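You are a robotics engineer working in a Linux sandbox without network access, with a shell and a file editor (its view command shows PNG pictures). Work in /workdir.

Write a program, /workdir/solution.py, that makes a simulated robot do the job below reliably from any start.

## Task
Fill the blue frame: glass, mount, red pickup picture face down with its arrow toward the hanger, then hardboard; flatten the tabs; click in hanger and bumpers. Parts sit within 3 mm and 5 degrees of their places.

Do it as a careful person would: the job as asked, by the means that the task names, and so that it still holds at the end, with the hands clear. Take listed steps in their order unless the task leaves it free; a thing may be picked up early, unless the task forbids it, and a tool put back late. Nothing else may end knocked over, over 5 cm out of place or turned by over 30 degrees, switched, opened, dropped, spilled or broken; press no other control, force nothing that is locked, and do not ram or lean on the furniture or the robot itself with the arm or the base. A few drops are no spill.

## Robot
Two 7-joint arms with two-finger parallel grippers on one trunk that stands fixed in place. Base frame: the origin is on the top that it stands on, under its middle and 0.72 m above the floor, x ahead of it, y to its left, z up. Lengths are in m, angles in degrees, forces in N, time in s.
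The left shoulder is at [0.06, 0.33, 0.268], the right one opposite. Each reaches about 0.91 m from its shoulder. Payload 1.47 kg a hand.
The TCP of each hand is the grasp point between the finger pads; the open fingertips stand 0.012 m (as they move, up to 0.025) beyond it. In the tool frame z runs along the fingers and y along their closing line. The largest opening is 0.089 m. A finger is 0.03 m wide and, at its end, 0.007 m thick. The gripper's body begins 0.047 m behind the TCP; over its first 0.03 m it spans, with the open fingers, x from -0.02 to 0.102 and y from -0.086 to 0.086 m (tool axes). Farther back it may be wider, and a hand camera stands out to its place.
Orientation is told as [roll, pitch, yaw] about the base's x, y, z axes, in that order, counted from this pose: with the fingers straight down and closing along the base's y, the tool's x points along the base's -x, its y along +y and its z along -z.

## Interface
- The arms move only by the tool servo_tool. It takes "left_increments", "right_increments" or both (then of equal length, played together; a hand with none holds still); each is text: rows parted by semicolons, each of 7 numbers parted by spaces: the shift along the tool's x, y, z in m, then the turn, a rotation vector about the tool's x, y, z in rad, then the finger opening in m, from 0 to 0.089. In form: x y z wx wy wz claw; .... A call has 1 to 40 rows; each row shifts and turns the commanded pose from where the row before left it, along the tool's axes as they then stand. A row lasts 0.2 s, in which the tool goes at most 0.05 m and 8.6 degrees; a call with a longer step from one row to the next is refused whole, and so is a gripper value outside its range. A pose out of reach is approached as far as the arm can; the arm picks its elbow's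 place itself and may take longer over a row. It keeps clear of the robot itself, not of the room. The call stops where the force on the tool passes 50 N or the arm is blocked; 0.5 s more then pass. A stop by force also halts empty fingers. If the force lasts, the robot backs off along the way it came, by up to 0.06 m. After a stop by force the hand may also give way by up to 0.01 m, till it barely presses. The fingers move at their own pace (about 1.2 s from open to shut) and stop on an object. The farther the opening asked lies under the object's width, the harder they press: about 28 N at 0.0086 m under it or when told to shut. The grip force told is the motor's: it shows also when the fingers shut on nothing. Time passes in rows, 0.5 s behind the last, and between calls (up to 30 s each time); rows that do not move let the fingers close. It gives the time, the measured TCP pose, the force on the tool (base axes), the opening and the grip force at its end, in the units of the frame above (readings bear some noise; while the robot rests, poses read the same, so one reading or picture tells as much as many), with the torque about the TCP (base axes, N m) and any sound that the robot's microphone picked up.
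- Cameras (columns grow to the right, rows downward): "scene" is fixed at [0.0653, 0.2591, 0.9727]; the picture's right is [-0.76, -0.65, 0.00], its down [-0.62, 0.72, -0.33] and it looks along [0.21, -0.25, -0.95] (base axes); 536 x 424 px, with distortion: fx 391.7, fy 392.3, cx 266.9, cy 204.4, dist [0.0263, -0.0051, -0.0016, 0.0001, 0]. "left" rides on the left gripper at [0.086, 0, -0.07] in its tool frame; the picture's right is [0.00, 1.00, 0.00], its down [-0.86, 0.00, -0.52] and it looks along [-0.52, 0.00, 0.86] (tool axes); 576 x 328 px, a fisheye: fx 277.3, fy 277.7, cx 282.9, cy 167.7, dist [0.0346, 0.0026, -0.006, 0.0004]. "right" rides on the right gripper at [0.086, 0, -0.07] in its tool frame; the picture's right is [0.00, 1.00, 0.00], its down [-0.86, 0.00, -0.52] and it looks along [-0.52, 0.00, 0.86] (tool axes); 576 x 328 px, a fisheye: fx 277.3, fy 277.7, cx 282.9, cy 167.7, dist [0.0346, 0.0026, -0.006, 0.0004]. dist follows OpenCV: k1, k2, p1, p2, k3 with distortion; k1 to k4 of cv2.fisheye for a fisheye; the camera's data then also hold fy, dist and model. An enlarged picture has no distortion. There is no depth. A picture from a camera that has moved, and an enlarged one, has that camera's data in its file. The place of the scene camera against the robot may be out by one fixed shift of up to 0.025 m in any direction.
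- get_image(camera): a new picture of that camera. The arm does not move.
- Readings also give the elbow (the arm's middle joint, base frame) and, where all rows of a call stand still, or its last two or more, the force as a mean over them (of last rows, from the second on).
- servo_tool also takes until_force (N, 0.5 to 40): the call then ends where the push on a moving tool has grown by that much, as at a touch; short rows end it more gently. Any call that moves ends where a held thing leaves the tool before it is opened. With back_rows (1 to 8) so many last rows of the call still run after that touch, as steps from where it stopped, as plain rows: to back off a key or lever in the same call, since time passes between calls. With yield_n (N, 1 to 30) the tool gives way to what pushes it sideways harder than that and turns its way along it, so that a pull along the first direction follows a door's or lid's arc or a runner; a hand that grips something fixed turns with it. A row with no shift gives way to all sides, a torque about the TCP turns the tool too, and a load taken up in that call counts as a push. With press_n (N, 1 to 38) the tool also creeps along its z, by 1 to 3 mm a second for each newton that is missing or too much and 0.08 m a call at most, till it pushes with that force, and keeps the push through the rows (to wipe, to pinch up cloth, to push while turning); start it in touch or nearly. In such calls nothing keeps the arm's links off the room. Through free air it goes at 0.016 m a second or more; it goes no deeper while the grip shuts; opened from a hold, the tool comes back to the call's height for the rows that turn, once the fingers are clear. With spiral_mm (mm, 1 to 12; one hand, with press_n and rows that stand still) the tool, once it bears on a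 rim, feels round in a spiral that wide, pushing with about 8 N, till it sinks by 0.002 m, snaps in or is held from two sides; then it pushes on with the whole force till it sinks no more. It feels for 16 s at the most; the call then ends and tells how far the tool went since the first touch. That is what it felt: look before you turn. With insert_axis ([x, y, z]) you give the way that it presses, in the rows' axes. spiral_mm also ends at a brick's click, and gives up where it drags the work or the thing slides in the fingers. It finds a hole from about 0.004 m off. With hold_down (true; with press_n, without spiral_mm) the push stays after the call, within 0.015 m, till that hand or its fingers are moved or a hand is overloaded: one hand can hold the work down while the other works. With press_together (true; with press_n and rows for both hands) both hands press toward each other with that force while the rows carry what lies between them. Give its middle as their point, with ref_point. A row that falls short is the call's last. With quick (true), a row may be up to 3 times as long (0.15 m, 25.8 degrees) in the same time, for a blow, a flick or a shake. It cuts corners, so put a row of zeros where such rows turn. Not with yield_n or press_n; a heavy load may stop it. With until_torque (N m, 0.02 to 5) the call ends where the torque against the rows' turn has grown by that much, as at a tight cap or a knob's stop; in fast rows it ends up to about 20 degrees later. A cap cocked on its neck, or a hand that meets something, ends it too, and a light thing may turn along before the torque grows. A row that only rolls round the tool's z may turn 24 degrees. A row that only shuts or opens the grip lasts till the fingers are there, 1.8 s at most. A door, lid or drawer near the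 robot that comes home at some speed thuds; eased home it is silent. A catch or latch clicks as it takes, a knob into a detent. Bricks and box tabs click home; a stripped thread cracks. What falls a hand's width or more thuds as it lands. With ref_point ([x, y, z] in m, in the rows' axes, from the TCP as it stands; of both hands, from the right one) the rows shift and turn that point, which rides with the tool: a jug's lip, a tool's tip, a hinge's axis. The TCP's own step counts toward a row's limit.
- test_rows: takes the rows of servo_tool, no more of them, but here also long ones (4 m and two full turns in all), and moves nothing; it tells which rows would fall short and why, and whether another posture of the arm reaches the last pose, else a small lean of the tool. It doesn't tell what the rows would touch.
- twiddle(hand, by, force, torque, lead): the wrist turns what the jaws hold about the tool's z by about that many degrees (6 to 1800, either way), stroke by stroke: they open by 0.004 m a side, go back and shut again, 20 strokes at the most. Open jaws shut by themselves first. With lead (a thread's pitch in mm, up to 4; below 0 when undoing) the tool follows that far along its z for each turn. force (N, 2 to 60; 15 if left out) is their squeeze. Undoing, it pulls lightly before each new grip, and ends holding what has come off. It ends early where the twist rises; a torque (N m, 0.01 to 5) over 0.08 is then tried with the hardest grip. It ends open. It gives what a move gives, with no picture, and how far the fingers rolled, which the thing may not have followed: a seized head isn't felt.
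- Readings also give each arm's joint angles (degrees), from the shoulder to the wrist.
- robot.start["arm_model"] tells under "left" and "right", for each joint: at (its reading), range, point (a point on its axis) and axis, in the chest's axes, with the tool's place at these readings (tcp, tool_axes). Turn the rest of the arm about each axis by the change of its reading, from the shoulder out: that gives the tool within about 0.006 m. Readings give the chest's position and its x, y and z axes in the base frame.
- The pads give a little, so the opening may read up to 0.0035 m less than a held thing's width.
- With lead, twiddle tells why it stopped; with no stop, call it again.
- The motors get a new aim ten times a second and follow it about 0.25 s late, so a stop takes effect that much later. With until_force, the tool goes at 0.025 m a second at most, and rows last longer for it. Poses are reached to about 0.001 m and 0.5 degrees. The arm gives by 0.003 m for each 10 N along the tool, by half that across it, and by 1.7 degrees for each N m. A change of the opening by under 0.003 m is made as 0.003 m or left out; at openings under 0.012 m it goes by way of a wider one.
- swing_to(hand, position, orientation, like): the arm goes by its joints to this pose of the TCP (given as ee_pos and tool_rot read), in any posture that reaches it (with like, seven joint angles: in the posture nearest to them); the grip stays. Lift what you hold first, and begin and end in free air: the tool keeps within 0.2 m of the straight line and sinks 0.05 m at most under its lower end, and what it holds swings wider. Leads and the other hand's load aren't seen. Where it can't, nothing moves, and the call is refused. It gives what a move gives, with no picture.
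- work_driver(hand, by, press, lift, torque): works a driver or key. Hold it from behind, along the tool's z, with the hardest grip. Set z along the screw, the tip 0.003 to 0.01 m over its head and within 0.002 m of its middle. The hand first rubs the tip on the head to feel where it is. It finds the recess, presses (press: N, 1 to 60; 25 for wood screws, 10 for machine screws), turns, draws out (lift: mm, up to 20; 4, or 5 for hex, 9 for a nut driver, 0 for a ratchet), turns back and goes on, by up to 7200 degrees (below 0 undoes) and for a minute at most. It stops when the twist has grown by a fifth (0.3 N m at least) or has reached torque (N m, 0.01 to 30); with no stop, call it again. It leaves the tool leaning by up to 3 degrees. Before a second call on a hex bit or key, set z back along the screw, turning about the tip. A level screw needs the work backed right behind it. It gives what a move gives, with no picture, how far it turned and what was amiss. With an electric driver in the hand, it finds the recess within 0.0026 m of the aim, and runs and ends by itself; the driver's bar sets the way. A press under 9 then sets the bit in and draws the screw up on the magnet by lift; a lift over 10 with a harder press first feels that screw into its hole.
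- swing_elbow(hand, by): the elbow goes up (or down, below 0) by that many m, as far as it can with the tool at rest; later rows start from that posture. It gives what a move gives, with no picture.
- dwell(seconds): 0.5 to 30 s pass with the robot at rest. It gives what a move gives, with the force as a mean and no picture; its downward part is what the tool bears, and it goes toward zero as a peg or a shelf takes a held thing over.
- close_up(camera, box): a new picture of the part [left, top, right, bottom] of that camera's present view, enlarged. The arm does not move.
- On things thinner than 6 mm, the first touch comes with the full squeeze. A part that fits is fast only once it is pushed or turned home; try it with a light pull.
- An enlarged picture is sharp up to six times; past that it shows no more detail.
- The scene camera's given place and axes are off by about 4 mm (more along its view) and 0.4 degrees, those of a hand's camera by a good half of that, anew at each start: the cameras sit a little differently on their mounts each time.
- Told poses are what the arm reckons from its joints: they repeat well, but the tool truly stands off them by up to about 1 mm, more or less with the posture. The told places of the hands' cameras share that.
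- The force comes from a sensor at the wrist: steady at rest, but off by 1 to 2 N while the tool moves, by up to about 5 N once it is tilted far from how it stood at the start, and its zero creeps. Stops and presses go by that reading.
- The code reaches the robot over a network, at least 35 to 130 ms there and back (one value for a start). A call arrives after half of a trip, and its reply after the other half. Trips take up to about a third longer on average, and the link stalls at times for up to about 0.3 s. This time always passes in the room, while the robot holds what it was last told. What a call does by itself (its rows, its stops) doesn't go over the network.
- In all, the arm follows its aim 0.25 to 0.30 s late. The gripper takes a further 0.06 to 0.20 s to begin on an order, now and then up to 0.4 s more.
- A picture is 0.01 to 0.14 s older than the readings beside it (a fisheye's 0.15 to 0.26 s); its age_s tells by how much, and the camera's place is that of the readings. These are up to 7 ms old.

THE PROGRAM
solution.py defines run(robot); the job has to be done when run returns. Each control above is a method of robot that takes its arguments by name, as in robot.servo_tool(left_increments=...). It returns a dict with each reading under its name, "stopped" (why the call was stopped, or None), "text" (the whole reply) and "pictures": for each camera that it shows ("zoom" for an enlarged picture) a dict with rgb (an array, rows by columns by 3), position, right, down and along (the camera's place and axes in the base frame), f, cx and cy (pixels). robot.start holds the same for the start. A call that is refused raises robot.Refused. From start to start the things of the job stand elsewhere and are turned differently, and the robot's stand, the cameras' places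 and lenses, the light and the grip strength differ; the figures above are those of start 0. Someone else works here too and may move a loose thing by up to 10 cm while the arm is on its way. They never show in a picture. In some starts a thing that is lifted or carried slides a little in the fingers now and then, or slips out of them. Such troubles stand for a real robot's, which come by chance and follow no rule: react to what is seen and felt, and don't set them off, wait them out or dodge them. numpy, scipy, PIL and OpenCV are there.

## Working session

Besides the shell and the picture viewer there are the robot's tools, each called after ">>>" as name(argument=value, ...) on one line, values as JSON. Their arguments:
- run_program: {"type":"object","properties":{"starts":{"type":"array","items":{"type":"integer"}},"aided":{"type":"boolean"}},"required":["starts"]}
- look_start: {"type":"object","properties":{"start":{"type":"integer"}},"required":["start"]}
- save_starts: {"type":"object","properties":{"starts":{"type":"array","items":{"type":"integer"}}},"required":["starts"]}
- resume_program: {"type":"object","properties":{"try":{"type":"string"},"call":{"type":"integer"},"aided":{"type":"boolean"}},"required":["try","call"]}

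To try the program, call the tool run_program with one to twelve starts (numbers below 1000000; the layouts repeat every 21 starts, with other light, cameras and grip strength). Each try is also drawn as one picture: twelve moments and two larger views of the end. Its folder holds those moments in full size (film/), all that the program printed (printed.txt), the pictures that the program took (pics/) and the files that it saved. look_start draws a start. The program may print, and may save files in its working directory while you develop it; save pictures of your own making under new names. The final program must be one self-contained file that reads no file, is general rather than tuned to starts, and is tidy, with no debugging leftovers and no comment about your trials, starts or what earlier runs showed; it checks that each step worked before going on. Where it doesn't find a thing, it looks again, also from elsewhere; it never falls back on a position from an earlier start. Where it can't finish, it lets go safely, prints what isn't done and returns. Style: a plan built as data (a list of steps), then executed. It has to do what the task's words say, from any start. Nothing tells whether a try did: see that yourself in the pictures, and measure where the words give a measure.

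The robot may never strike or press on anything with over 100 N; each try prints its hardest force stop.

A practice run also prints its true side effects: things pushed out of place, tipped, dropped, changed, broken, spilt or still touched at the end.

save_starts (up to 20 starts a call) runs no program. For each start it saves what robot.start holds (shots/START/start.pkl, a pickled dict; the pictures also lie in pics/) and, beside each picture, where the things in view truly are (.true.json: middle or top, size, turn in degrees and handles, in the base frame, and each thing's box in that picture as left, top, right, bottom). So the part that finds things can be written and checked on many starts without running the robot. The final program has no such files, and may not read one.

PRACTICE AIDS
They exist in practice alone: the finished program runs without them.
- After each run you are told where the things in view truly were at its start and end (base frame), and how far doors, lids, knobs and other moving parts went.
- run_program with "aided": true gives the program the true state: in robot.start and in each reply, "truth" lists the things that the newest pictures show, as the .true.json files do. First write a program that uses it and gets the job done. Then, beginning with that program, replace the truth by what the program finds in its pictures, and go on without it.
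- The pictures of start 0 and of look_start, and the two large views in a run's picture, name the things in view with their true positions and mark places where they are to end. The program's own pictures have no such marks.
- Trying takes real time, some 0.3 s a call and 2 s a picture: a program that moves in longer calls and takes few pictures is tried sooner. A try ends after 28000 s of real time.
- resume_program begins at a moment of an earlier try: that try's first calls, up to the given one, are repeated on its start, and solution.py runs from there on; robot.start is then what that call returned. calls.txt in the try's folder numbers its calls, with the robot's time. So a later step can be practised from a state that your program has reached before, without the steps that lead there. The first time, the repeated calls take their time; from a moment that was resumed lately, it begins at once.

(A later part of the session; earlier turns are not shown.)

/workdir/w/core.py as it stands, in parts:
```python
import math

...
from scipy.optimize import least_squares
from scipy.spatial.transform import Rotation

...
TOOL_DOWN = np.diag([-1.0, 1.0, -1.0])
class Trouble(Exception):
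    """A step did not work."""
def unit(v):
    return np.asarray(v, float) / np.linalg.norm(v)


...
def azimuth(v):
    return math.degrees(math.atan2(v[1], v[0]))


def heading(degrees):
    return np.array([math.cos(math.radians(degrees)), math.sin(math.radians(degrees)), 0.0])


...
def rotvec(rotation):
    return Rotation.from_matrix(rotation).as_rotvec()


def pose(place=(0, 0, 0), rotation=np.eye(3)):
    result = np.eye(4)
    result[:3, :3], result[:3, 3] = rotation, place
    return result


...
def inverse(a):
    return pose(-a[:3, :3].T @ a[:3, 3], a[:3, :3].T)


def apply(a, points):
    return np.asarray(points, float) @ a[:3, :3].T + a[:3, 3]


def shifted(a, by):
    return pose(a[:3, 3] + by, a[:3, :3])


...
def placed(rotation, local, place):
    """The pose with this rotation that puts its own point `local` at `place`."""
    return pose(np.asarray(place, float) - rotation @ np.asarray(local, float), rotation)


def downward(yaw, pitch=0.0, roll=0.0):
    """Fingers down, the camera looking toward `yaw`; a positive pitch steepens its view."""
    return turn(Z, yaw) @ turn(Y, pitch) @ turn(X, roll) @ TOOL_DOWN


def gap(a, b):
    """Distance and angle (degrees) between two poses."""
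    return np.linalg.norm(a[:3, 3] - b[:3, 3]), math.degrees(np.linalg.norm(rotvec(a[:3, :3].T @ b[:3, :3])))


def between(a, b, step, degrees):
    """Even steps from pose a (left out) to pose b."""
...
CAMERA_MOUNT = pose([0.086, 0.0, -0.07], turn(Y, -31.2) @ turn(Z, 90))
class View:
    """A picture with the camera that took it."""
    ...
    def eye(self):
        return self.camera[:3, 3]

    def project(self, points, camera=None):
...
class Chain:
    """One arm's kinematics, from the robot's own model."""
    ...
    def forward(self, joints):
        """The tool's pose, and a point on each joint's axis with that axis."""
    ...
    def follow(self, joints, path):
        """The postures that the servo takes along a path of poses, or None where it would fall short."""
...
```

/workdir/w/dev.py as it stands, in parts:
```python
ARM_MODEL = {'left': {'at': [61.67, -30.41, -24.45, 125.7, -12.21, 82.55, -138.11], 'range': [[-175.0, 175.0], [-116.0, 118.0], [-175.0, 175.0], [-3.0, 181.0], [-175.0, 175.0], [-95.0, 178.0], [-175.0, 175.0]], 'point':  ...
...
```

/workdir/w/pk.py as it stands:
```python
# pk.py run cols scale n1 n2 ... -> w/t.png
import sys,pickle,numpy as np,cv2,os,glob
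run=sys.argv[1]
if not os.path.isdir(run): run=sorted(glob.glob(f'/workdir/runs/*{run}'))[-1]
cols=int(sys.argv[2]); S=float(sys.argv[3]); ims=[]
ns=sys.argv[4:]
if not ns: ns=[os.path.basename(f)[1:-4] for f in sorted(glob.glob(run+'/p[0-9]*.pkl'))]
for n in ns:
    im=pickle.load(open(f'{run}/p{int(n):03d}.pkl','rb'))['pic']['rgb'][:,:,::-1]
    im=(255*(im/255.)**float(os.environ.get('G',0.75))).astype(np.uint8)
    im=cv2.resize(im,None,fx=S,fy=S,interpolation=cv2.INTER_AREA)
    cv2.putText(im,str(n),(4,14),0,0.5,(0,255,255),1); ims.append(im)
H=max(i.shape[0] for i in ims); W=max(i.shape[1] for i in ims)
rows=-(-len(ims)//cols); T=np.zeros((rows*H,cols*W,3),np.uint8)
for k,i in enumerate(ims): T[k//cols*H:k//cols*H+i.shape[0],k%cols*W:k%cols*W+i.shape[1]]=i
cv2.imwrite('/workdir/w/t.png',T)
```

View /workdir/w/t.png

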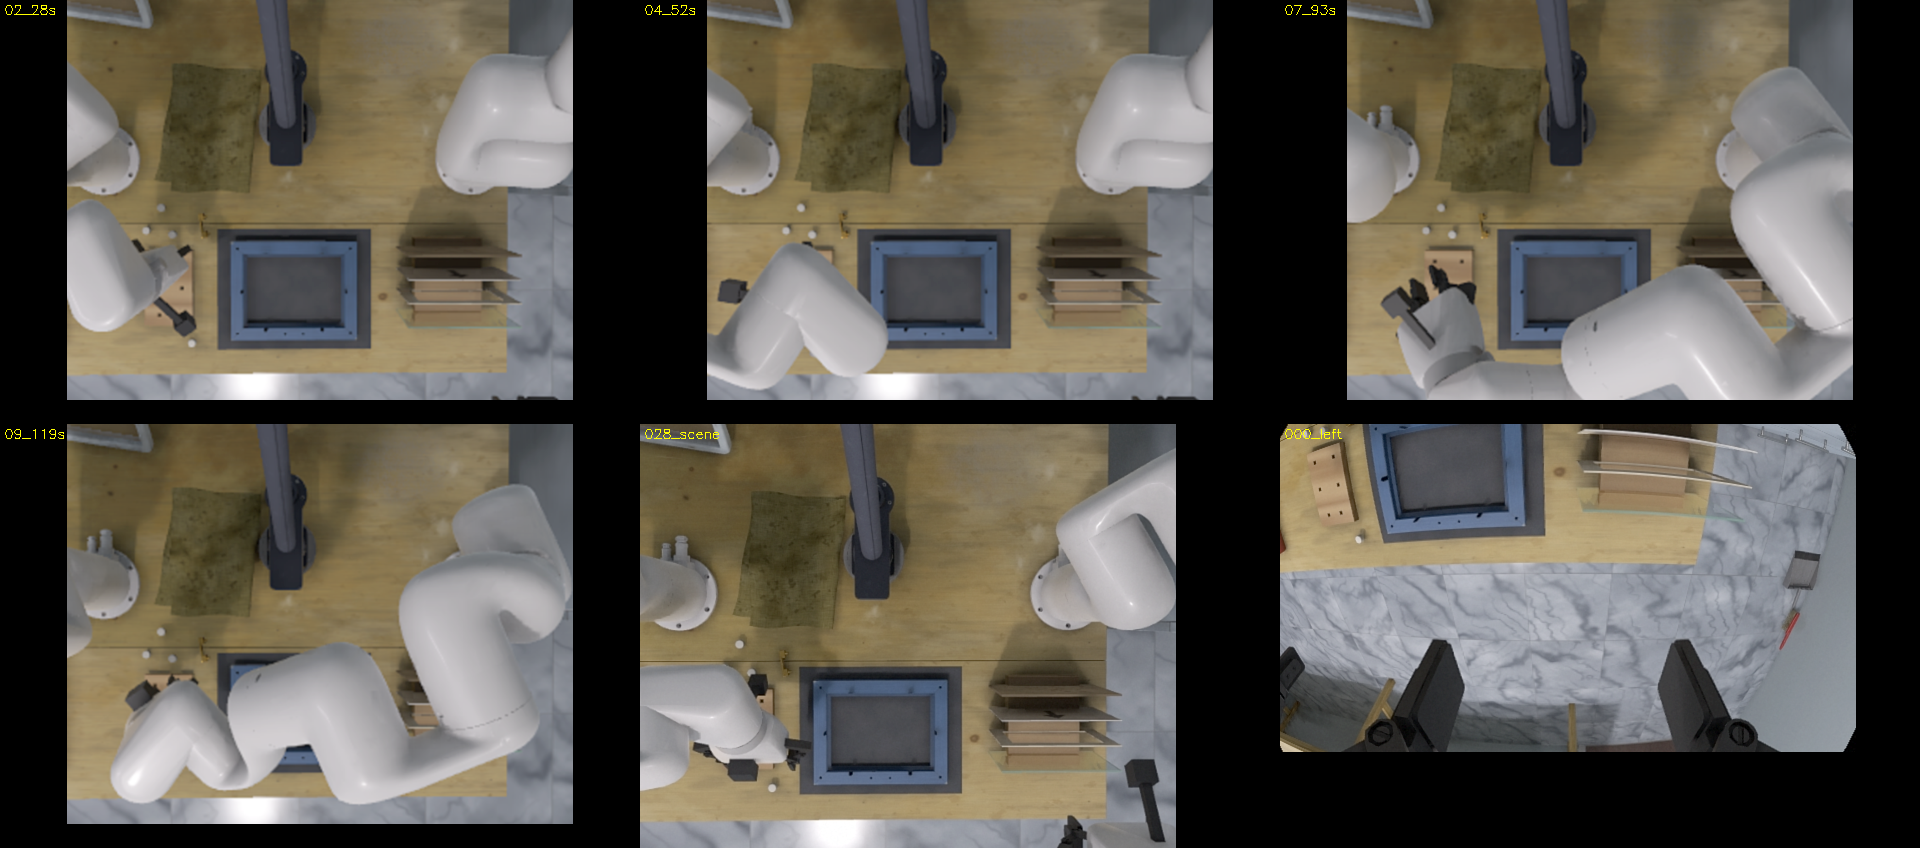

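```bash
cd /workdir; df -h . | tail -1; cat > w/arm.py <<'E'


# --------------------------------------------------------------------------- bulk
OPEN = 0.088
CLUTTER = 0.04
SHOULDER_SPAN = 0.33
ROBOT_BODY = [(pose([0.0, 0.0, 0.05]), np.array([0.05, 0.05, 0.05])),
              (pose([0.0, 0.0, 0.5]), np.array([0.03, 0.03, 0.5]))]


def fingertip(opening):
    """How far the fingertips stand beyond the TCP."""
    return 0.0115 + 0.055 * (math.sqrt(1 - (opening / 0.11 - 0.148) ** 2) - 0.75)


def mirrored(balls):
    return np.vstack([balls, np.array(balls) * [1, -1, 1, 1]])


def finger_balls(opening):
    """Balls (x, y, z, radius) in the tool's frame that cover the fingers."""
    tip, side = fingertip(opening), opening / 2
    return mirrored([(x, side + 0.0035, tip - 0.0035, 0.0035) for x in (-0.0115, -0.004, 0.004, 0.0115)] +
                    [(x, side + 0.007, tip - back, 0.008) for x in (-0.007, 0.007) for back in (0.014, 0.027, 0.04)] +
                    [(0, side + 0.018, tip - 0.058, 0.019)])


def hand_balls(opening):
    """Balls that cover the gripper's body and its camera."""
    return np.vstack([mirrored([(0, 0.035 + 0.35 * opening, -0.065, 0.02), (0, 0.025, -0.1, 0.038)]),
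                      [(0, 0, -0.145, 0.045), (0.086, 0, -0.07, 0.02), (0.052, 0, -0.085, 0.015)]])


def moved_balls(a, balls):
    return np.c_[apply(a, balls[:, :3]), balls[:, 3]]


def ball_row(start, end, radius, count):
    return np.c_[np.linspace(start, end, count), np.full(count, radius)]


def ball_gap(some, others):
    return (cdist(some[:, :3], others[:, :3]) - some[:, 3:] - others[:, 3]).min()


def box_gap(balls, boxes):
    """The least gap between the balls and the boxes (pose, half size)."""
    gaps = [np.linalg.norm(np.maximum(np.abs((balls[:, :3] - at[:3, 3]) @ at[:3, :3]) - half, 0), axis=1) - balls[:, 3]
            for at, half in boxes]
    return np.min(gaps) if gaps else 1.0


# --------------------------------------------------------------------------- arms
class Arm:
    """One arm with its hand and camera."""

    def __init__(self, cell, side):
        self.cell, self.robot, self.side = cell, cell.robot, side
        start = self.robot.start
        self.chain = Chain(start["arm_model"][side], pose(start["chest position"], np.array(start["chest axes"]).T))
        self.shoulder = self.chain.points[0]
        self.rest = pose([0.43, 1.15 * self.shoulder[1], 0.33], downward(180))
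        self.aim = self.tool
        self.opening = min(OPEN, self.width)
        self.correction = np.eye(4)
        self.load = np.zeros((0, 4))

    # ---- readings
    def reading(self, name):
        return np.array(self.cell.readings[f"{self.side}_{name}"], float)

    @property
    def tool(self):
        angles = Rotation.from_euler("xyz", self.reading("tool_rot"), degrees=True)
        return pose(self.reading("ee_pos"), angles.as_matrix() @ TOOL_DOWN)

    @property
    def joints(self):
        return self.reading("joint angles")

    @property
    def width(self):
        return float(self.reading("grip_width"))

    @property
    def force(self):
        return self.reading("contact_force")

    @property
    def other(self):
        return self.cell.right if self is self.cell.left else self.cell.left

    # ---- planning
    def bulk(self, joints, opening):
        """Balls that cover the upper arm, the arm from the elbow to the hand, and the fingers."""
        tool, points, axes = self.chain.forward(joints)
        along = unit(axes[4] * (axes[4] @ (points[4] - points[3])))
        upper = np.vstack([ball_row(points[0], points[2], 0.07, 5), [[*points[0], 0.095]]])
        lower = np.vstack([[[*points[3], 0.09], [*points[4], 0.07]],
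                           ball_row(points[4] - 0.32 * along, points[4] - 0.07 * along, 0.065, 5),
                           ball_row(apply(tool, [0, 0, -0.25]), apply(tool, [0, 0, -0.19]), 0.052, 2),
                           moved_balls(tool, hand_balls(opening))])
        return upper, lower, moved_balls(tool, finger_balls(opening))

    def clear_of(self, opening, spare=(), load=None, other=None, margin=0.004, floor=-1.0):
        """A test of postures: is the arm off the bench, the robot and all things but the spared ones?"""
        boxes = [box for name, box in self.cell.things.items() if name not in spare]
        bases = np.vstack([ball_row(arm.shoulder * [1, 1, 0], arm.shoulder, 0.062, 10) for arm in self.cell.arms])
        partner = np.vstack(self.other.bulk(*(other or (self.other.joints, self.other.opening)))[:2])
        load = self.load if load is None else load

        def clear(joints):
            upper, lower, fingers = self.bulk(joints, opening)
            fingers = np.vstack([fingers, moved_balls(self.chain.forward(joints)[0], load)])
            links, outer = np.vstack([upper, lower]), np.vstack([lower, fingers])
            sideways = (np.abs(links[:, 1]) + links[:, 3] > 0.58) & (links[:, 2] - links[:, 3] < 0.42)
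            return ((lower[:, 2] - lower[:, 3]).min() > CLUTTER and (fingers[:, 2] - fingers[:, 3]).min() > floor
                    and not sideways.any() and box_gap(links, boxes) > 0.004 + margin and box_gap(fingers, boxes) > margin
                    and box_gap(np.vstack([upper, outer]), ROBOT_BODY) > 0.006 and ball_gap(outer, bases) > 0.006
                    and ball_gap(outer[2:], upper[-1:]) > 0 and ball_gap(np.vstack([upper, outer]), partner) > margin)
        return clear

    def posture_for(self, path, clear):
        """A posture at the path's first pose from which the servo can follow it in the clear, or None."""
        for joints in self.chain.postures(path[0]):
            if clear(joints):
                postures = self.chain.follow(joints, path[1:])
                if postures is not None and all(map(clear, postures)):
                    return joints
        return None

    def route(self, target, joints):
        """Poses to rise to, to swing to (with its posture) and to come down to, or None."""
        here = self.aim
        near, far = self.clear_of(self.opening, margin=0.0), self.clear_of(self.opening, margin=0.012, floor=CLUTTER)

        def ways_up(start, posture):
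            yield start, posture
            for lift in (0.04, 0.1, 0.18, 0.28):
                for way in (Z, unit(Z - start[:3, 2] + 0.8 * heading(azimuth(start[:3, 3] - self.shoulder)))):
                    postures = self.chain.follow(posture, [shifted(start, way * lift)])
                    if postures and all(map(near, postures[1:])):
                        yield shifted(start, way * lift), postures[-1]
                        break
        ends = [[(at, q) for at, q in ways_up(*end) if far(q)] for end in ((here, self.joints), (target, joints))]
        pairs = sorted(itertools.product(*ends), key=lambda pair: pair[0][0][2, 3] + pair[1][0][2, 3])
        for (out, first), (over, last) in pairs:
            count = 3 + int(np.abs(last - first).max() / 4)
            if all(map(far, np.linspace(first, last, count))):
                return out, over, last
        return None

    # ---- moving
    def rows(self, path):
        text, here = [], self.aim
        for there in path:
            step = inverse(here) @ there
            text.append(" ".join(f"{v:.6f}" for v in (*step[:3, 3], *rotvec(step[:3, :3]), self.opening)))
            here = there
        return {f"{self.side}_increments": "; ".join(text)}

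    def steps(self, targets, step, degrees=7.5):
        path = [self.aim]
        for target in targets:
            path += between(path[-1], target, step, degrees)
        return path[1:]

    def play(self, path, **options):
        """Runs a row to each pose; gives why the servo stopped, or None."""
        for first in range(0, len(path), 40):
            rows = path[first:first + 40]
            stopped = self.cell.note(self.robot.servo_tool(**self.rows(rows), **options))
            self.aim = self.tool if stopped else rows[-1]
            if stopped:
                return stopped
        return None

    def move(self, *targets, step=0.035):
        """Moves through free air."""
        stopped = self.play(self.steps(targets, step))
        distance, angle = gap(self.tool, self.aim)
        if stopped or distance > 0.005 or angle > 2.5:
            self.aim = self.tool
            raise Trouble(f"the {self.side} hand did not get through: {stopped or 'it fell short'}")

    def feel(self, *targets, force=3.0, step=0.002):
        """Moves slowly till something is touched; tells whether it was."""
        stopped = self.play(self.steps(targets, step), until_force=force)
        if stopped and "as much as was asked" not in stopped:
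            raise Trouble(f"the {self.side} hand was stopped: {stopped}")
        return bool(stopped)

    def back_off(self, by):
        """Leaves a contact, in which the commanded pose may lie deeper than the tool."""
        self.play(self.steps([shifted(self.aim, by)], 0.012))
        if gap(self.tool, self.aim)[0] > 0.0015:
            self.aim = self.tool

    def grip(self, opening):
        if opening != self.opening:
            self.opening = opening
            self.play([self.aim])

    def reaches(self, *targets):
        return "fall short" not in self.robot.test_rows(**self.rows(self.steps(targets, 0.02)[:40]))["text"]

    def swing(self, target, joints):
        angles = Rotation.from_matrix(target[:3, :3] @ TOOL_DOWN.T).as_euler("xyz", degrees=True)
        try:
            stopped = self.cell.note(self.robot.swing_to(hand=self.side, position=target[:3, 3].tolist(),
                                                         orientation=angles.tolist(), like=joints.tolist()))
        except self.robot.Refused:
            return False
        self.aim = self.tool if stopped else target
        if stopped:
            raise Trouble(f"the {self.side} arm was stopped: {stopped}")
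        return True

    def travel(self, target, joints):
        """Goes to a pose in a given posture by a free way; tells whether there was one."""
        route = self.route(target, joints)
        if route is None:
            return False
        out, over, posture = route
        if out is not self.aim:
            self.move(out)
        if not self.swing(over, posture):
            return False
        if over is not target:
            if not self.reaches(target):
                return False
            self.move(target)
        return True

    def approach(self, paths, clear):
        """Goes to the start of the first path that can be followed; gives its number."""
        for number, path in enumerate(paths):
            joints = self.posture_for(path, clear)
            if joints is not None and self.travel(path[0], joints) and (len(path) == 1 or self.reaches(*path[1:])):
                return number
        raise Trouble(f"the {self.side} hand finds no free way")

    def park(self):
        if gap(self.aim, self.rest)[0] > 0.01:
            self.approach([[shifted(self.rest, Z * lift)] for lift in (0, 0.05, 0.1)], self.clear_of(self.opening))

    # ---- looking
    def wide(self):
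        return View(self.robot.get_image(camera=self.side)["pictures"][self.side], self.correction)

    def zoom(self, point, radius):
        """An enlarged picture of a ball around a point."""
        lens = self.cell.lenses[self.side]
        camera = self.tool @ CAMERA_MOUNT @ self.correction
        middle = lens.project(point, camera)
        half = np.clip(lens.lens[0, 0] * math.atan2(radius, np.linalg.norm(point - camera[:3, 3])), 28, 160)
        middle = np.clip(middle, half, np.array(lens.rgb.shape[1::-1]) - half)
        box = [int(round(v)) for v in (*(middle - half), *(middle + half))]
        return View(self.robot.close_up(camera=self.side, box=box)["pictures"]["zoom"], self.correction)

    def face(self, point, distance, angles):
        """Turns the camera to a point, at the first of the (yaw, pitch) that the arm can take."""
        sight = apply(CAMERA_MOUNT, np.array([0, -0.14, 0.99]) * distance)
        paths = [[placed(downward(yaw, pitch), sight, point)] for yaw, pitch in angles]
        return angles[self.approach(paths, self.clear_of(self.opening, margin=0.012, floor=CLUTTER))]


class Cell:
    """The robot and what is known of the things around it."""

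    def __init__(self, robot):
        self.robot, self.readings = robot, robot.start
        self.things = {}
        self.sounds = []
        self.left, self.right = self.arms = Arm(self, "left"), Arm(self, "right")
        self.lenses = {side: View(robot.start["pictures"][side]) for side in ("left", "right")}

    def note(self, reply):
        self.readings = reply
        self.sounds.append(str(reply.get("heard", "")))
        return reply["stopped"]

    def nearest_first(self, point):
        return sorted(self.arms, key=lambda arm: np.linalg.norm(point - arm.shoulder))
E
sed -i 's/^import math$/import itertools\nimport math/; s/^from scipy.spatial.transform import Rotation/from scipy.spatial.distance import cdist\nfrom scipy.spatial.transform import Rotation/' w/core.py; head -9 w/core.py; cat runs/016_start4/calls.txt | head -5; ls runs/016_start4/pics | head; cat runs/016_start4/pics/*04_zoom.json; python3 - <<'E'
import pickle
s=pickle.load(open('/workdir/shots/3/start.pkl','rb')); print(s.keys()); print({k:(v if k!='rgb' else v.shape) for k,v in s['pictures']['left'].items()})
E
```

```text
/dev/vda        252G  1.8G   80G   3% /
import itertools
import math

import cv2
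import numpy as np
from scipy.optimize import least_squares
from scipy.spatial.distance import cdist
from scipy.spatial.transform import Rotation

1 4.9 s swing_to
2 7.0 s swing_to
3 9.1 s servo_tool
4 10.9 s servo_tool
5 13.0 s servo_tool
123_zoom.json
123_zoom.png
127_zoom.json
127_zoom.png
130_zoom.json
130_zoom.png
132_zoom.json
132_zoom.png
134_zoom.json
134_zoom.png
dict_keys(['stopped', 'text', 't', 'left_ee_pos', 'left_tool_rot', 'left_contact_force', 'left_ft_torque', 'left_grip_width', 'left_gripper_force', 'left_joint angles', 'left_elbow', 'right_ee_pos', 'right_tool_rot', 'right_contact_force', 'right_ft_torque', 'right_grip_width', 'right_gripper_force', 'right_joint angles', 'right_elbow', 'chest position', 'chest axes', 'pictures', 'arm_model'])
{'position': array([0.2725, 0.1587, 0.421 ]), 'right': array([-1.5e-03,  1.0e+00, -3.0e-04]), 'down': array([0.8573, 0.0014, 0.5149]), 'along': array([ 5.149e-01,  5.000e-04, -8.572e-01]), 'f': 277.3, 'cx': 282.9, 'cy': 167.7, 'fy': 277.7, 'dist': array([ 0.0346,  0.0026, -0.006 ,  0.0004]), 'model': 'fisheye', 'age_s': 0.214, 'rgb': (328, 576, 3)}cat: 'runs/016_start4/pics/*04_zoom.json': No such file or directory
```

```bash
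cd /workdir; python3 - <<'E'
import re
s=open('w/core.py').read().replace('import math\n','import math\nimport time\n',1); open('w/core.py','w').write(s)
s=open('w/arm.py').read()
s=s.replace('''    def wide(self):
        return''','''    def wide(self):
        time.sleep(0.25)
        return''').replace('''        box = [int(round(v)) for v in (*(middle - half), *(middle + half))]
''','''        box = [int(round(v)) for v in (*(middle - half), *(middle + half))]
        time.sleep(0.25)
''').replace('SHOULDER_SPAN = 0.33\n','')
open('w/arm.py','w').write(s)
s=open('w/dev.py').read()
head=s[:s.index('import pickle')]
open('w/dev.py','w').write(head+'''import pickle,os,traceback,functools
np.set_printoptions(precision=2, suppress=True, linewidth=200)
LOG=open('log.txt','w',buffering=1)
def log(*a): print(*a,file=LOG)
def six(T): return np.r_[T[:3,3]*1000,np.degrees(rotvec(T[:3,:3]))]
class Spy:
    def __init__(s, robot, verbose=True):
        s.r=robot; s.start=dict(robot.start); s.Refused=robot.Refused; s.n=0; s.last=robot.start; s.truth=robot.start.get('truth'); s.verbose=verbose; s.tag=''
        s.start.setdefault('arm_model',ARM_MODEL)
        pickle.dump(s.start,open('start.pkl','wb'))
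    def __getattr__(s,name):
        f=getattr(s.r,name)
        def call(**kw):
            try: r=f(**kw)
            except s.Refused as e:
                log('REFUSED',name,{k:v for k,v in kw.items() if 'incre' not in k},str(e)[:300]); raise
            s.n+=1
            if 'truth' in r: s.truth=r['truth']
            if 'left_ee_pos' in r:
                s.last=r
                if s.verbose:
                  for h in ('left','right'):
                    if h+'_increments' in kw or kw.get('hand')==h or (name=='dwell'):
                        extra={k:v for k,v in kw.items() if 'incre' not in k and k not in('hand','position','orientation','like')}
                        odd={k:v for k,v in r.items() if k not in('stopped','text','t','truth','pictures','stops so far') and not k.startswith(('left','right','chest','stopped in'))}
                        st=r['stopped'] or ''
                        if 'as much as was asked' in st: st='TOUCH'
                        log('#%d %.0f %s %s'%(s.n,r['t'],name[:2],h[0]),np.array(r[h+'_ee_pos'])*1000,np.round(r[h+'_tool_rot']).astype(int),'F',np.array(r[h+'_contact_force']),'w',round(r[h+'_grip_width']*1000,1),'q',np.round(r[h+'_joint angles']).astype(int),extra or '',st,odd or '')
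            if name=='test_rows' and 'fall short' in r['text']: log('#%d'%s.n,'TEST',r['text'][r['text'].find('('):][:150])
            if name in('get_image','close_up'):
                p=list(r['pictures'].values())[0]
                pickle.dump(dict(pic=p,tag=s.tag,camera=kw['camera'],read={k:v for k,v in s.last.items() if k not in('pictures','truth')},truth=r.get('truth')),open('p%03d.pkl'%s.n,'wb'))
                if s.verbose: log('#%d'%s.n,'pic',kw['camera'],kw.get('box',''),s.tag)
            return r
        return call
    def true(s,name):
        if not s.truth: return []
        t=s.truth['things'] if isinstance(s.truth,dict) else s.truth
        return [x for x in t if name in x['name']]
    def say(s,*names):
        for n in names:
            for x in s.true(n): log('   TRUE',x['name'],x['centre'],x.get('yaw'),x.get('tilt'),x.get('foot_top_z'),x.get('now',''))
''')
E
cat > w/c1.py <<'E'
def run(robot):
    robot=Spy(robot); c=Cell(robot)
    known={}
    def learn():
        for t in robot.true(''): known[(t['name'],tuple(np.round(t['centre'],2)))]=t
    learn()
    c.things['unknown']=(pose([0.25,0,0]),np.array([0.3,0.6,0.14]))
    for a in c.arms: a.grip(OPEN); a.park()
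    robot.tag='scene'; robot.get_image(camera='scene'); learn()
    fr=[t for t in known.values() if t['name']=='blue frame'][0]; F=np.array(fr['centre'])+Z*0.009
    for a in c.arms:
        sg=1 if a.side=='left' else -1
        for yaw,pitch in ((90,20),(180,20),(270,20),(180,-10),(110,0)):
            try:
                a.face(F,0.3,[(sg*yaw+d,pitch+e) for e in (0,10) for d in (0,20,-20)]); robot.tag='cal'; a.zoom(F,0.17); learn()
            except Trouble as e: log('X',yaw,pitch,e)
        P=np.array([0.27,sg*0.27,0.0])
        for yaw,pitch in ((90,10),(180,10),(270,20),(135,-5)):
            try:
                a.face(P,0.42,[(sg*yaw+d,pitch+e) for e in (0,10) for d in (0,20,-20)]); robot.tag='survey'; a.wide(); a.zoom(P,0.25); learn()
            except Trouble as e: log('X',yaw,pitch,e)
        a.park()
    del c.things['unknown']; c.things['rack']=(pose([0.275,0.285,0]),np.array([0.06,0.09,0.134]))
    parts=[t for t in known.values() if 'hanger' in t['name']]+sorted([t for t in known.values() if 'bumper' in t['name']],key=lambda t:(-t['tilt'],-t['centre'][2],-abs(t['centre'][0]-0.27)))[:2]
    for t in parts:
        P=np.array(t['centre']); a=c.nearest_first(P)[0]; a.other.park(); base=azimuth(P-a.shoulder)+180
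        for yaw,pitch in ((base-50,5),(base+50,5),(base,-10)):
            try:
                a.face(P,0.19,[(yaw+d,pitch+e) for e in (0,-10,-20) for d in (0,20,-20,40,-40)]); robot.tag=t['name']; a.zoom(P,0.04)
            except Trouble as e: log('X',yaw,pitch,e)
    for a in c.arms: a.park()
E
cat w/core.py w/arm.py w/dev.py w/c1.py > solution.py
```

```text
(no output)
```

>>> run_program(starts=[0,8], aided=true)

```text
start 0: the program ran to its end; ended at 95 s after 70 calls; force stops 0; side effects: none; picture: runs/018_start0/film.png
truly, at the start (base frame, m): blue frame middle [0.3, 0.075, 0.011], turned 179.0 degrees; glass pane middle [0.332, 0.285, 0.069], turned 90.0 degrees; window mount middle [0.294, 0.285, 0.069], turned 90.0 degrees; red pickup picture middle [0.256, 0.285, 0.069], turned 90.0 degrees; small hardboard back middle [0.218, 0.285, 0.069], turned 90.0 degrees; wall bumper middle [0.144, -0.129, 0.008], turned -71.0 degrees; wall bumper middle [0.31, -0.356, 0.008], turned 170.0 degrees; wall bumper middle [0.133, -0.286, 0.008], turned 4.0 degrees; wall bumper middle [0.369, -0.196, 0.008], turned 125.0 degrees; brass hanger middle [0.391, -0.16, 0.006], turned -6.0 degrees; near left steel tab middle [0.352, 0.142, 0.026], turned to 100.0 degrees (shut 0.0, open 100.0); near right steel tab middle [0.252, 0.144, 0.026], turned to 100.0 degrees (shut 0.0, open 100.0); far right steel tab middle [0.248, 0.009, 0.026], turned to 100.0 degrees (shut 0.0, open 100.0); right steel tab middle [0.207, 0.077, 0.026], turned to 100.0 degrees (shut 0.0, open 100.0)
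truly, at the end (base frame, m): blue frame middle [0.3, 0.075, 0.011], turned 179.0 degrees; glass pane middle [0.332, 0.285, 0.069], turned 90.0 degrees; window mount middle [0.294, 0.285, 0.069], turned 90.0 degrees; red pickup picture middle [0.256, 0.285, 0.069], turned 90.0 degrees; small hardboard back middle [0.218, 0.285, 0.069], turned 90.0 degrees; wall bumper middle [0.144, -0.129, 0.008], turned -71.0 degrees; wall bumper middle [0.31, -0.356, 0.008], turned 170.0 degrees; wall bumper middle [0.133, -0.286, 0.008], turned 4.0 degrees; wall bumper middle [0.369, -0.196, 0.008], turned 125.0 degrees; brass hanger middle [0.391, -0.16, 0.006], turned -6.0 degrees; scrap tray middle [0.29, -0.5, 0.013], turned 90.0 degrees; near left steel tab middle [0.352, 0.142, 0.026], turned to 100.0 degrees (shut 0.0, open 100.0); near right steel tab middle [0.252, 0.144, 0.026], turned to 100.0 degrees (shut 0.0, open 100.0)
truly, parts that move: near left steel tab turns from 0 (shut) to 100 (open) degrees: 100 at the start, 100 to 100 on the way, 100 at the end; near right steel tab turns from 0 (shut) to 100 (open) degrees: 100 at the start, 100 to 100 on the way, 100 at the end; far right steel tab turns from 0 (shut) to 100 (open) degrees: 100 at the start, 100 to 100 on the way, 100 at the end; right steel tab turns from 0 (shut) to 100 (open) degrees: 100 at the start, 100 to 100 on the way, 100 at the end; left steel tab turns from 0 (shut) to 100 (open) degrees: 100 at the start, 100 to 100 on the way, 100 at the end; far left steel tab turns from 0 (shut) to 100 (open) degrees: 100 at the start, 100 to 100 on the way, 100 at the end

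start 8: the program ran to its end; ended at 99 s after 72 calls; force stops 0; side effects: none; picture: runs/018_start8/film.png
truly, at the start (base frame, m): blue frame middle [0.257, 0.042, 0.011], turned 108.0 degrees; glass pane middle [0.332, 0.285, 0.069], turned 90.0 degrees; window mount middle [0.294, 0.285, 0.069], turned 90.0 degrees; red pickup picture middle [0.256, 0.285, 0.069], turned 90.0 degrees; small hardboard back middle [0.218, 0.285, 0.069], turned 90.0 degrees; wall bumper middle [0.356, -0.145, 0.008], turned -139.0 degrees; wall bumper middle [0.28, -0.369, 0.008], turned -67.0 degrees; wall bumper middle [0.396, -0.19, 0.008], turned 101.0 degrees; wall bumper middle [0.399, -0.232, 0.008], turned -173.0 degrees; brass hanger middle [0.169, -0.224, 0.006], turned -127.0 degrees; left steel tab middle [0.285, -0.047, 0.026], turned to 100.0 degrees (shut 0.0, open 100.0); right steel tab middle [0.229, 0.13, 0.026], turned to 100.0 degrees (shut 0.0, open 100.0); far left steel tab middle [0.208, -0.026, 0.026], turned to 100.0 degrees (shut 0.0, open 100.0); far right steel tab middle [0.177, 0.069, 0.026], turned to 100.0 degrees (shut 0.0, open 100.0)
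truly, at the end (base frame, m): blue frame middle [0.257, 0.042, 0.011], turned 108.0 degrees; glass pane middle [0.332, 0.285, 0.069], turned 90.0 degrees; window mount middle [0.294, 0.285, 0.069], turned 90.0 degrees; red pickup picture middle [0.256, 0.285, 0.069], turned 90.0 degrees; small hardboard back middle [0.218, 0.285, 0.069], turned 90.0 degrees; wall bumper middle [0.356, -0.145, 0.008], turned -139.0 degrees; wall bumper middle [0.28, -0.369, 0.008], turned -67.0 degrees; wall bumper middle [0.396, -0.19, 0.008], turned 101.0 degrees; wall bumper middle [0.399, -0.232, 0.008], turned -173.0 degrees; brass hanger middle [0.169, -0.224, 0.006], turned -127.0 degrees; scrap tray middle [0.29, -0.5, 0.013], turned 90.0 degrees; right steel tab middle [0.229, 0.13, 0.026], turned to 100.0 degrees (shut 0.0, open 100.0)
truly, parts that move: left steel tab turns from 0 (shut) to 100 (open) degrees: 100 at the start, 100 to 100 on the way, 100 at the end; right steel tab turns from 0 (shut) to 100 (open) degrees: 100 at the start, 100 to 100 on the way, 100 at the end; far left steel tab turns from 0 (shut) to 100 (open) degrees: 100 at the start, 100 to 100 on the way, 100 at the end; far right steel tab turns from 0 (shut) to 100 (open) degrees: 100 at the start, 100 to 100 on the way, 100 at the end; near right steel tab turns from 0 (shut) to 100 (open) degrees: 100 at the start, 100 to 100 on the way, 100 at the end; near left steel tab turns from 0 (shut) to 100 (open) degrees: 100 at the start, 100 to 100 on the way, 100 at the end; spray bottle trigger turns from 0 (shut) to 20 (open) degrees: -0 at the start, -0 to -0 on the way, -0 at the end
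```

```bash
cd /workdir; grep -E "^X|REFU|TEST" runs/018_start*/log.txt | cut -c1-200; grep -v pic runs/018_start8/log.txt | cut -c1-150 | head -22; python3 w/pk.py 018_start8 7 0.45
```

```text
runs/018_start0/log.txt:X 161.0763253949085 5 the right hand finds no free way
runs/018_start0/log.txt:X 261.0763253949085 5 the right hand finds no free way
runs/018_start0/log.txt:REFUSED swing_to {'hand': 'right', 'position': [0.15455832739762254, -0.2730073319038777, 0.11022981565582612], 'orientation': [0.0, -19.99999999999999, -148.9236746050915], 'l
runs/018_start0/log.txt:REFUSED swing_to {'hand': 'right', 'position': [0.148814446967614, -0.26641750343935683, 0.11022981565582612], 'orientation': [0.0, -19.99999999999999, -128.92367460509146], 'l
runs/018_start0/log.txt:REFUSED swing_to {'hand': 'right', 'position': [0.15770195537645115, -0.28116426789214993, 0.1102298156558261], 'orientation': [0.0, -19.99999999999999, -168.9236746050915], 'l
runs/018_start0/log.txt:REFUSED swing_to {'hand': 'right', 'position': [0.15786616297484535, -0.28990446454043395, 0.11022981565582612], 'orientation': [0.0, -20.000000000000004, 171.0763253949085], '
runs/018_start0/log.txt:REFUSED swing_to {'hand': 'right', 'position': [0.12363056011175902, -0.1280482280650859, 0.11128933227728077], 'orientation': [0.0, 5.000000000000007, 177.32477276161097], 'li
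runs/018_start0/log.txt:REFUSED swing_to {'hand': 'right', 'position': [0.15899210902882285, -0.1428223231782736, 0.11128933227728077], 'orientation': [0.0, 5.000000000000007, -42.67522723838902], 'li
runs/018_start8/log.txt:REFUSED swing_to {'hand': 'right', 'position': [0.17404432773177297, -0.21909430463562118, 0.11104758457094407], 'orientation': [0.0, -10.000000000000002, -135.79824293447686],
runs/018_start8/log.txt:REFUSED swing_to {'hand': 'right', 'position': [0.17206227091473586, -0.21766489257246696, 0.11104758457094407], 'orientation': [0.0, -9.99999999999999, -115.79824293447683], '
runs/018_start8/log.txt:REFUSED swing_to {'hand': 'right', 'position': [0.17541796417800967, -0.22111541596007223, 0.11104758457094406], 'orientation': [0.0, -9.99999999999999, -155.79824293447686], '
runs/018_start8/log.txt:REFUSED swing_to {'hand': 'right', 'position': [0.17601749942531503, -0.22348445069166495, 0.11104758457094406], 'orientation': [0.0, -10.000000000000002, -175.79824293447686],
#1 4 sw l [430.1 379.8 330. ] [  0   0 180] F [ 0.2 -0.1  0.1] w 88.9 q [ -7 -20  -1 121   0  80  -8]   
#2 7 sw r [ 429.9 -379.7  329.8] [   0    0 -180] F [0.2 0.1 0. ] w 88.9 q [ -7 -20  -1 121   0  80  -8]   
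#4 9 sw l [256.2  82.8 224.2] [ 0 20 90] F [ 0.4 -0.1  0.3] w 88.9 q [ 43 -43   0 158  19  52 -57]   
#6 13 sw l [216.1  42.  223.8] [  0  20 180] F [-0.1 -0.3  0.4] w 88.9 q [ 70 -34   3 151 -21  58  83]   
#8 16 sw l [256.8   1.4 224.4] [  0  20 -90] F [-0.1  0.4  0.1] w 88.9 q [ 61  -2   3 118  -8  82 157]   
#10 19 sw l [324.1  42.2 217. ] [   0  -10 -180] F [ 0.1  0.1 -0.2] w 88.9 q [ 44  -9   0 128   7  69  41]   
#12 22 sw l [267.5  11.7 225.2] [  0   0 110] F [-0.1  0.  -0.3] w 88.9 q [ 53 -17   3 135   1  62 -14]   
#14 24 sw l [269.7 247.2 324.8] [ 0 10 90] F [ 0.3 -0.2  0. ] w 88.9 q [ 12 -54   0 143  10  88 -79]   
#17 28 sw l [292.9 270.1 325.4] [   0   10 -180] F [-0.2 -0.1  0. ] w 88.9 q [ 16 -57   0 146  -2  82  17]   
#20 32 sw l [270.1 236.5 323.9] [  0  20 -90] F [-0.2  0.1 -0.2] w 88.9 q [ 37 -40   2 135 -14  97 129]   
#23 36 sw l [344.7 194.8 308.1] [  0  -5 135] F [-0.2  0.   0. ] w 88.9 q [ 26 -28   0 129  -2  83 -18]   
#26 39 sw l [429.7 378.9 329.2] [   0    0 -180] F [0.2 0.  0. ] w 88.9 q [ -7 -21   0 121   0  80  -7]   
#27 41 sw r [256.9   2.3 224.7] [  0  20 -90] F [0.1 0.  0.2] w 88.9 q [ 53 -28   1 149  17  43 -46]   
#29 45 sw r [216.5  41.6 223.9] [   0   20 -180] F [0.3 0.  0.5] w 88.9 q [ 78 -16  -1 137 -24  57  89]   
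#31 48 sw r [257.8  82.1 224.3] [ 0 20 90] F [ 0.  -0.2  0. ] w 88.9 q [ 69  13  -1 100  -7  86 160]   
#33 51 sw r [324.1  41.6 216.8] [  0 -10 180] F [ 0.1  0.1 -0.1] w 88.9 q [ 52   3  -1 114   8  69  48]   
#35 54 sw r [267.3  71.9 225.9] [   0    0 -110] F [0.2 0.1 0.2] w 88.9 q [ 56  -3   6 121   0  62  -8]   
#37 56 sw r [ 270.  -247.4  324.7] [  0  10 -90] F [ 0.3 -0.1  0.1] w 88.9 q [ 11 -53  -1 143  10  88 -79]   
#40 60 sw r [ 292.8 -270.4  324.7] [   0   10 -180] F [ 0.1 -0.3  0.3] w 88.9 q [ 16 -57   0 146  -2  81  17]   
#43 64 sw r [ 270.5 -236.7  323.9] [ 0 20 90] F [ 0.4 -0.2  0.3] w 88.9 q [ 37 -40   2 135 -14  97 129]   
#46 68 sw r [ 345.1 -194.5  307.6] [   0   -5 -135] F [0.1 0.1 0.2] w 88.9 q [ 26 -28   0 129  -2  83 -18]   
#49 71 sw r [ 430.1 -378.2  330.2] [  0   0 180] F [ 0.2 -0.1  0.3] w 88.9 q [ -7 -21   0 121   0  80  -7]   
```

View /workdir/w/t.png

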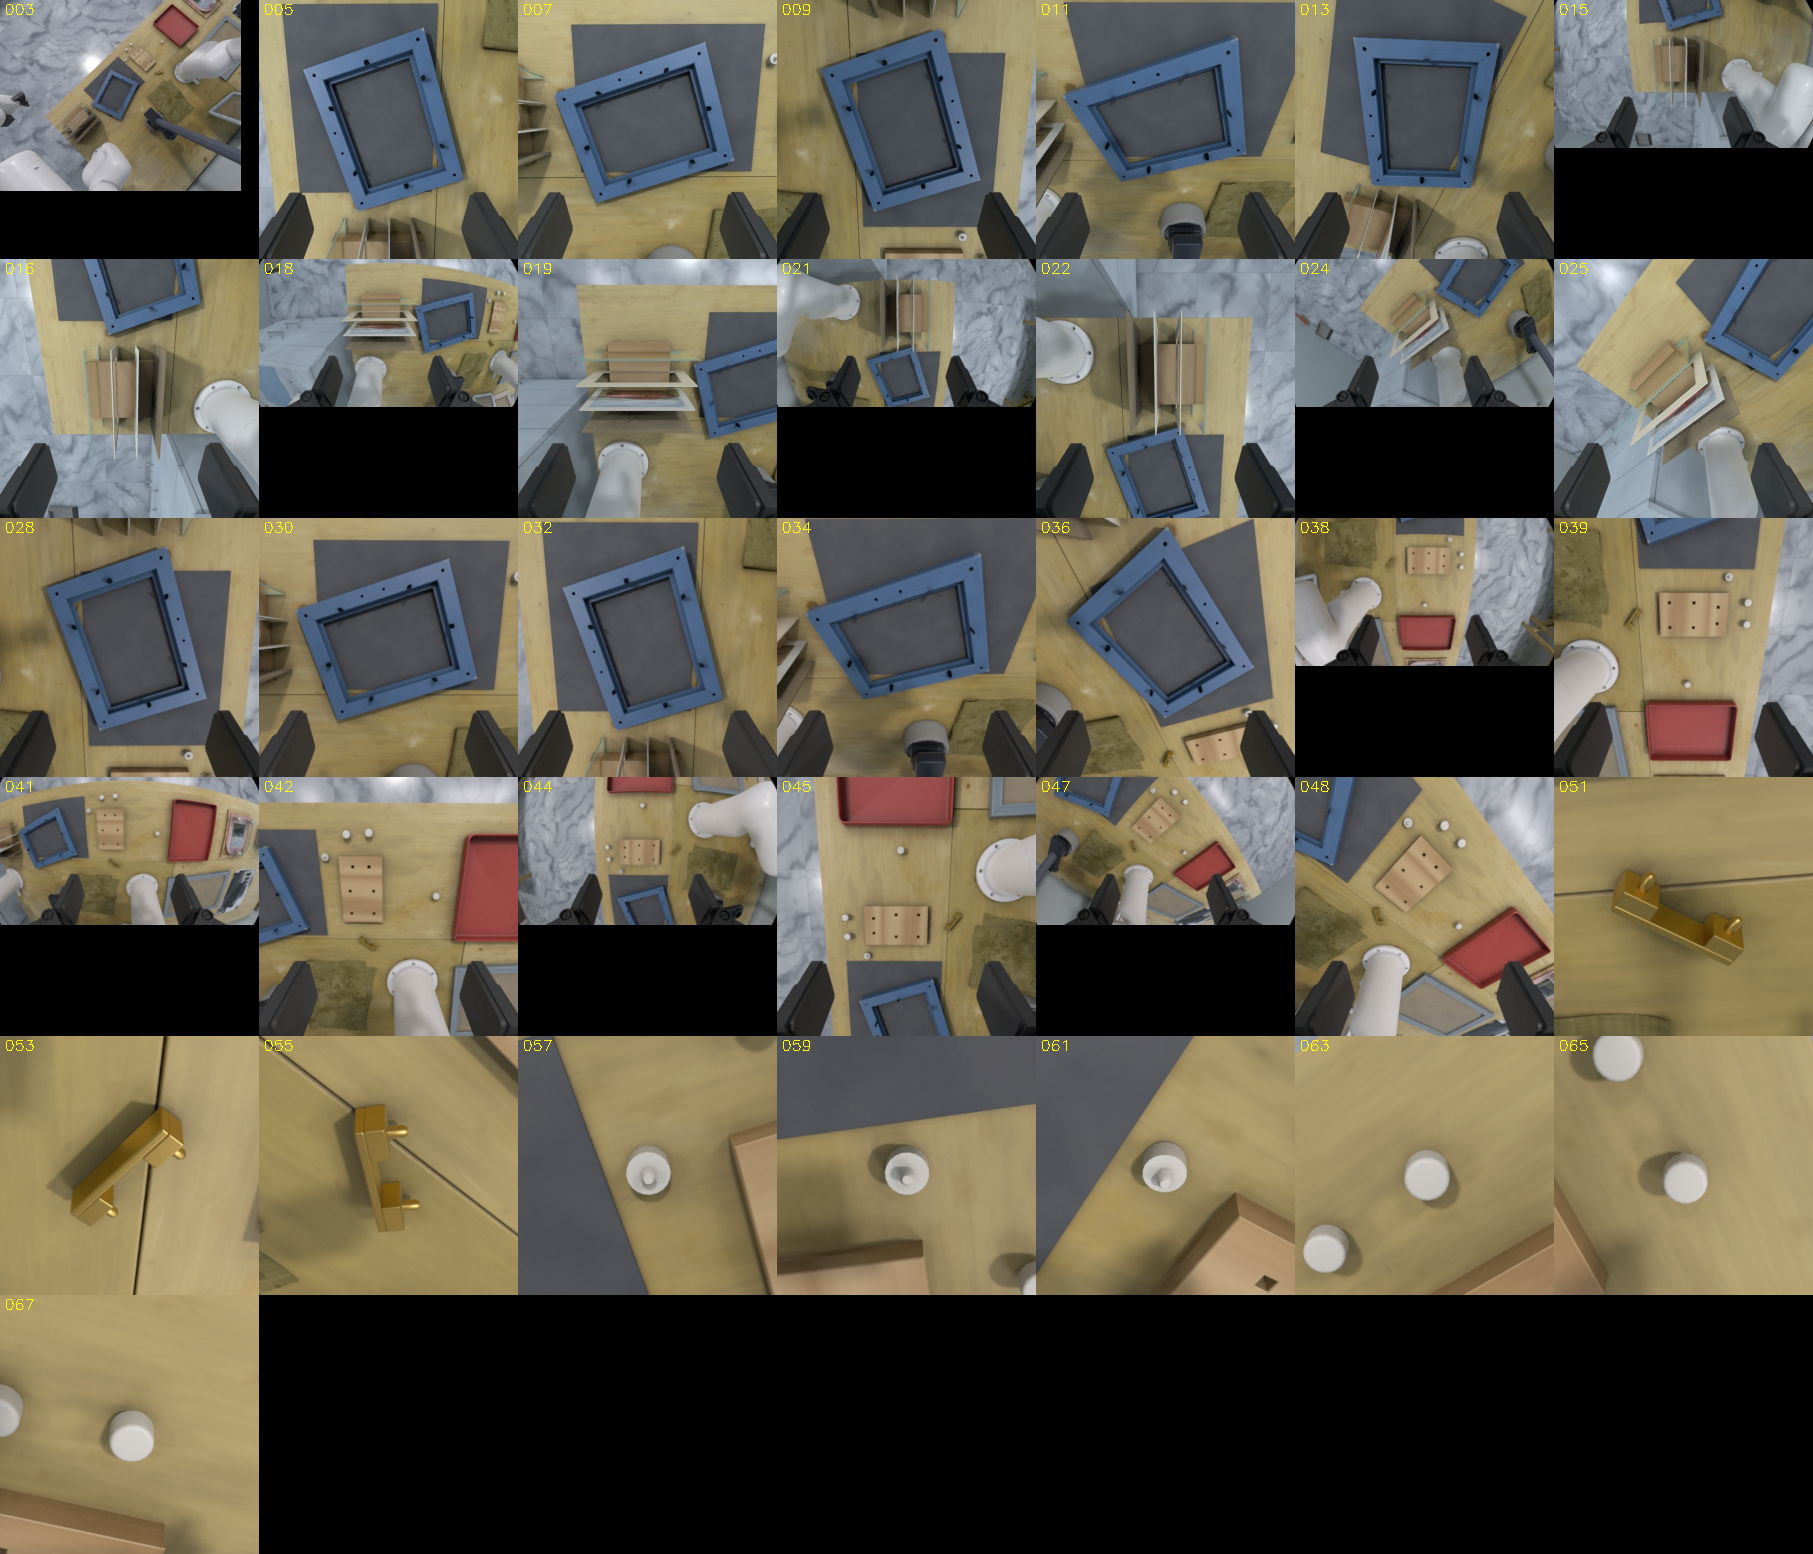

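```bash
cd /workdir; grep -E "REFU" runs/018_start*/log.txt | python3 -c "
import sys,re
for l in sys.stdin:
    p=re.findall(r'-?\d+\.\d+',l[l.find('position'):l.find('}')]); print([round(float(x),2) for x in p], l[l.find('}'):].strip())
"
```

```text
[0.15, -0.27, 0.11, 0.0, -20.0, -148.92, -13.22, -73.98, 50.0, 173.17, 36.27, 94.16, -38.11] } it found no way there; nothing moved
[0.15, -0.27, 0.11, 0.0, -20.0, -128.92, -1.04, -74.88, 50.0, 174.02, 34.33, 92.52, -46.29] } it found no way there; nothing moved
[0.16, -0.28, 0.11, 0.0, -20.0, -168.92, -25.03, -75.72, 50.0, 173.18, 38.71, 97.41, -30.56] } it found no way there; nothing moved
[0.16, -0.29, 0.11, 0.0, -20.0, 171.08, -36.73, -80.25, 50.0, 174.03, 41.41, 102.52, -23.63] } it found no way there; nothing moved
[0.12, -0.13, 0.11, 0.0, 5.0, 177.32, 36.12, -66.39, 50.0, 173.28, 44.23, 67.27, 45.63] } it found no way there; nothing moved
[0.16, -0.14, 0.11, 0.0, 5.0, -42.68, 12.93, -68.29, 50.0, 172.02, 52.47, 75.94, -119.18] } it found no way there; nothing moved
[0.17, -0.22, 0.11, 0.0, -10.0, -135.8, -0.7, -72.61, 50.0, 172.37, 42.18, 85.44, -37.96] } it found no way there; nothing moved
[0.17, -0.22, 0.11, 0.0, -10.0, -115.8, 4.92, -73.13, 50.0, 173.09, 40.52, 83.64, -52.52] } it found no way there; nothing moved
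[0.18, -0.22, 0.11, 0.0, -10.0, -155.8, -6.01, -74.06, 50.0, 172.38, 44.52, 88.17, -23.78] } it found no way there; nothing moved
[0.18, -0.22, 0.11, 0.0, -10.0, -175.8, -10.87, -77.58, 50.0, 173.12, 47.36, 91.91, -9.61] } it found no way there; nothing moved
```

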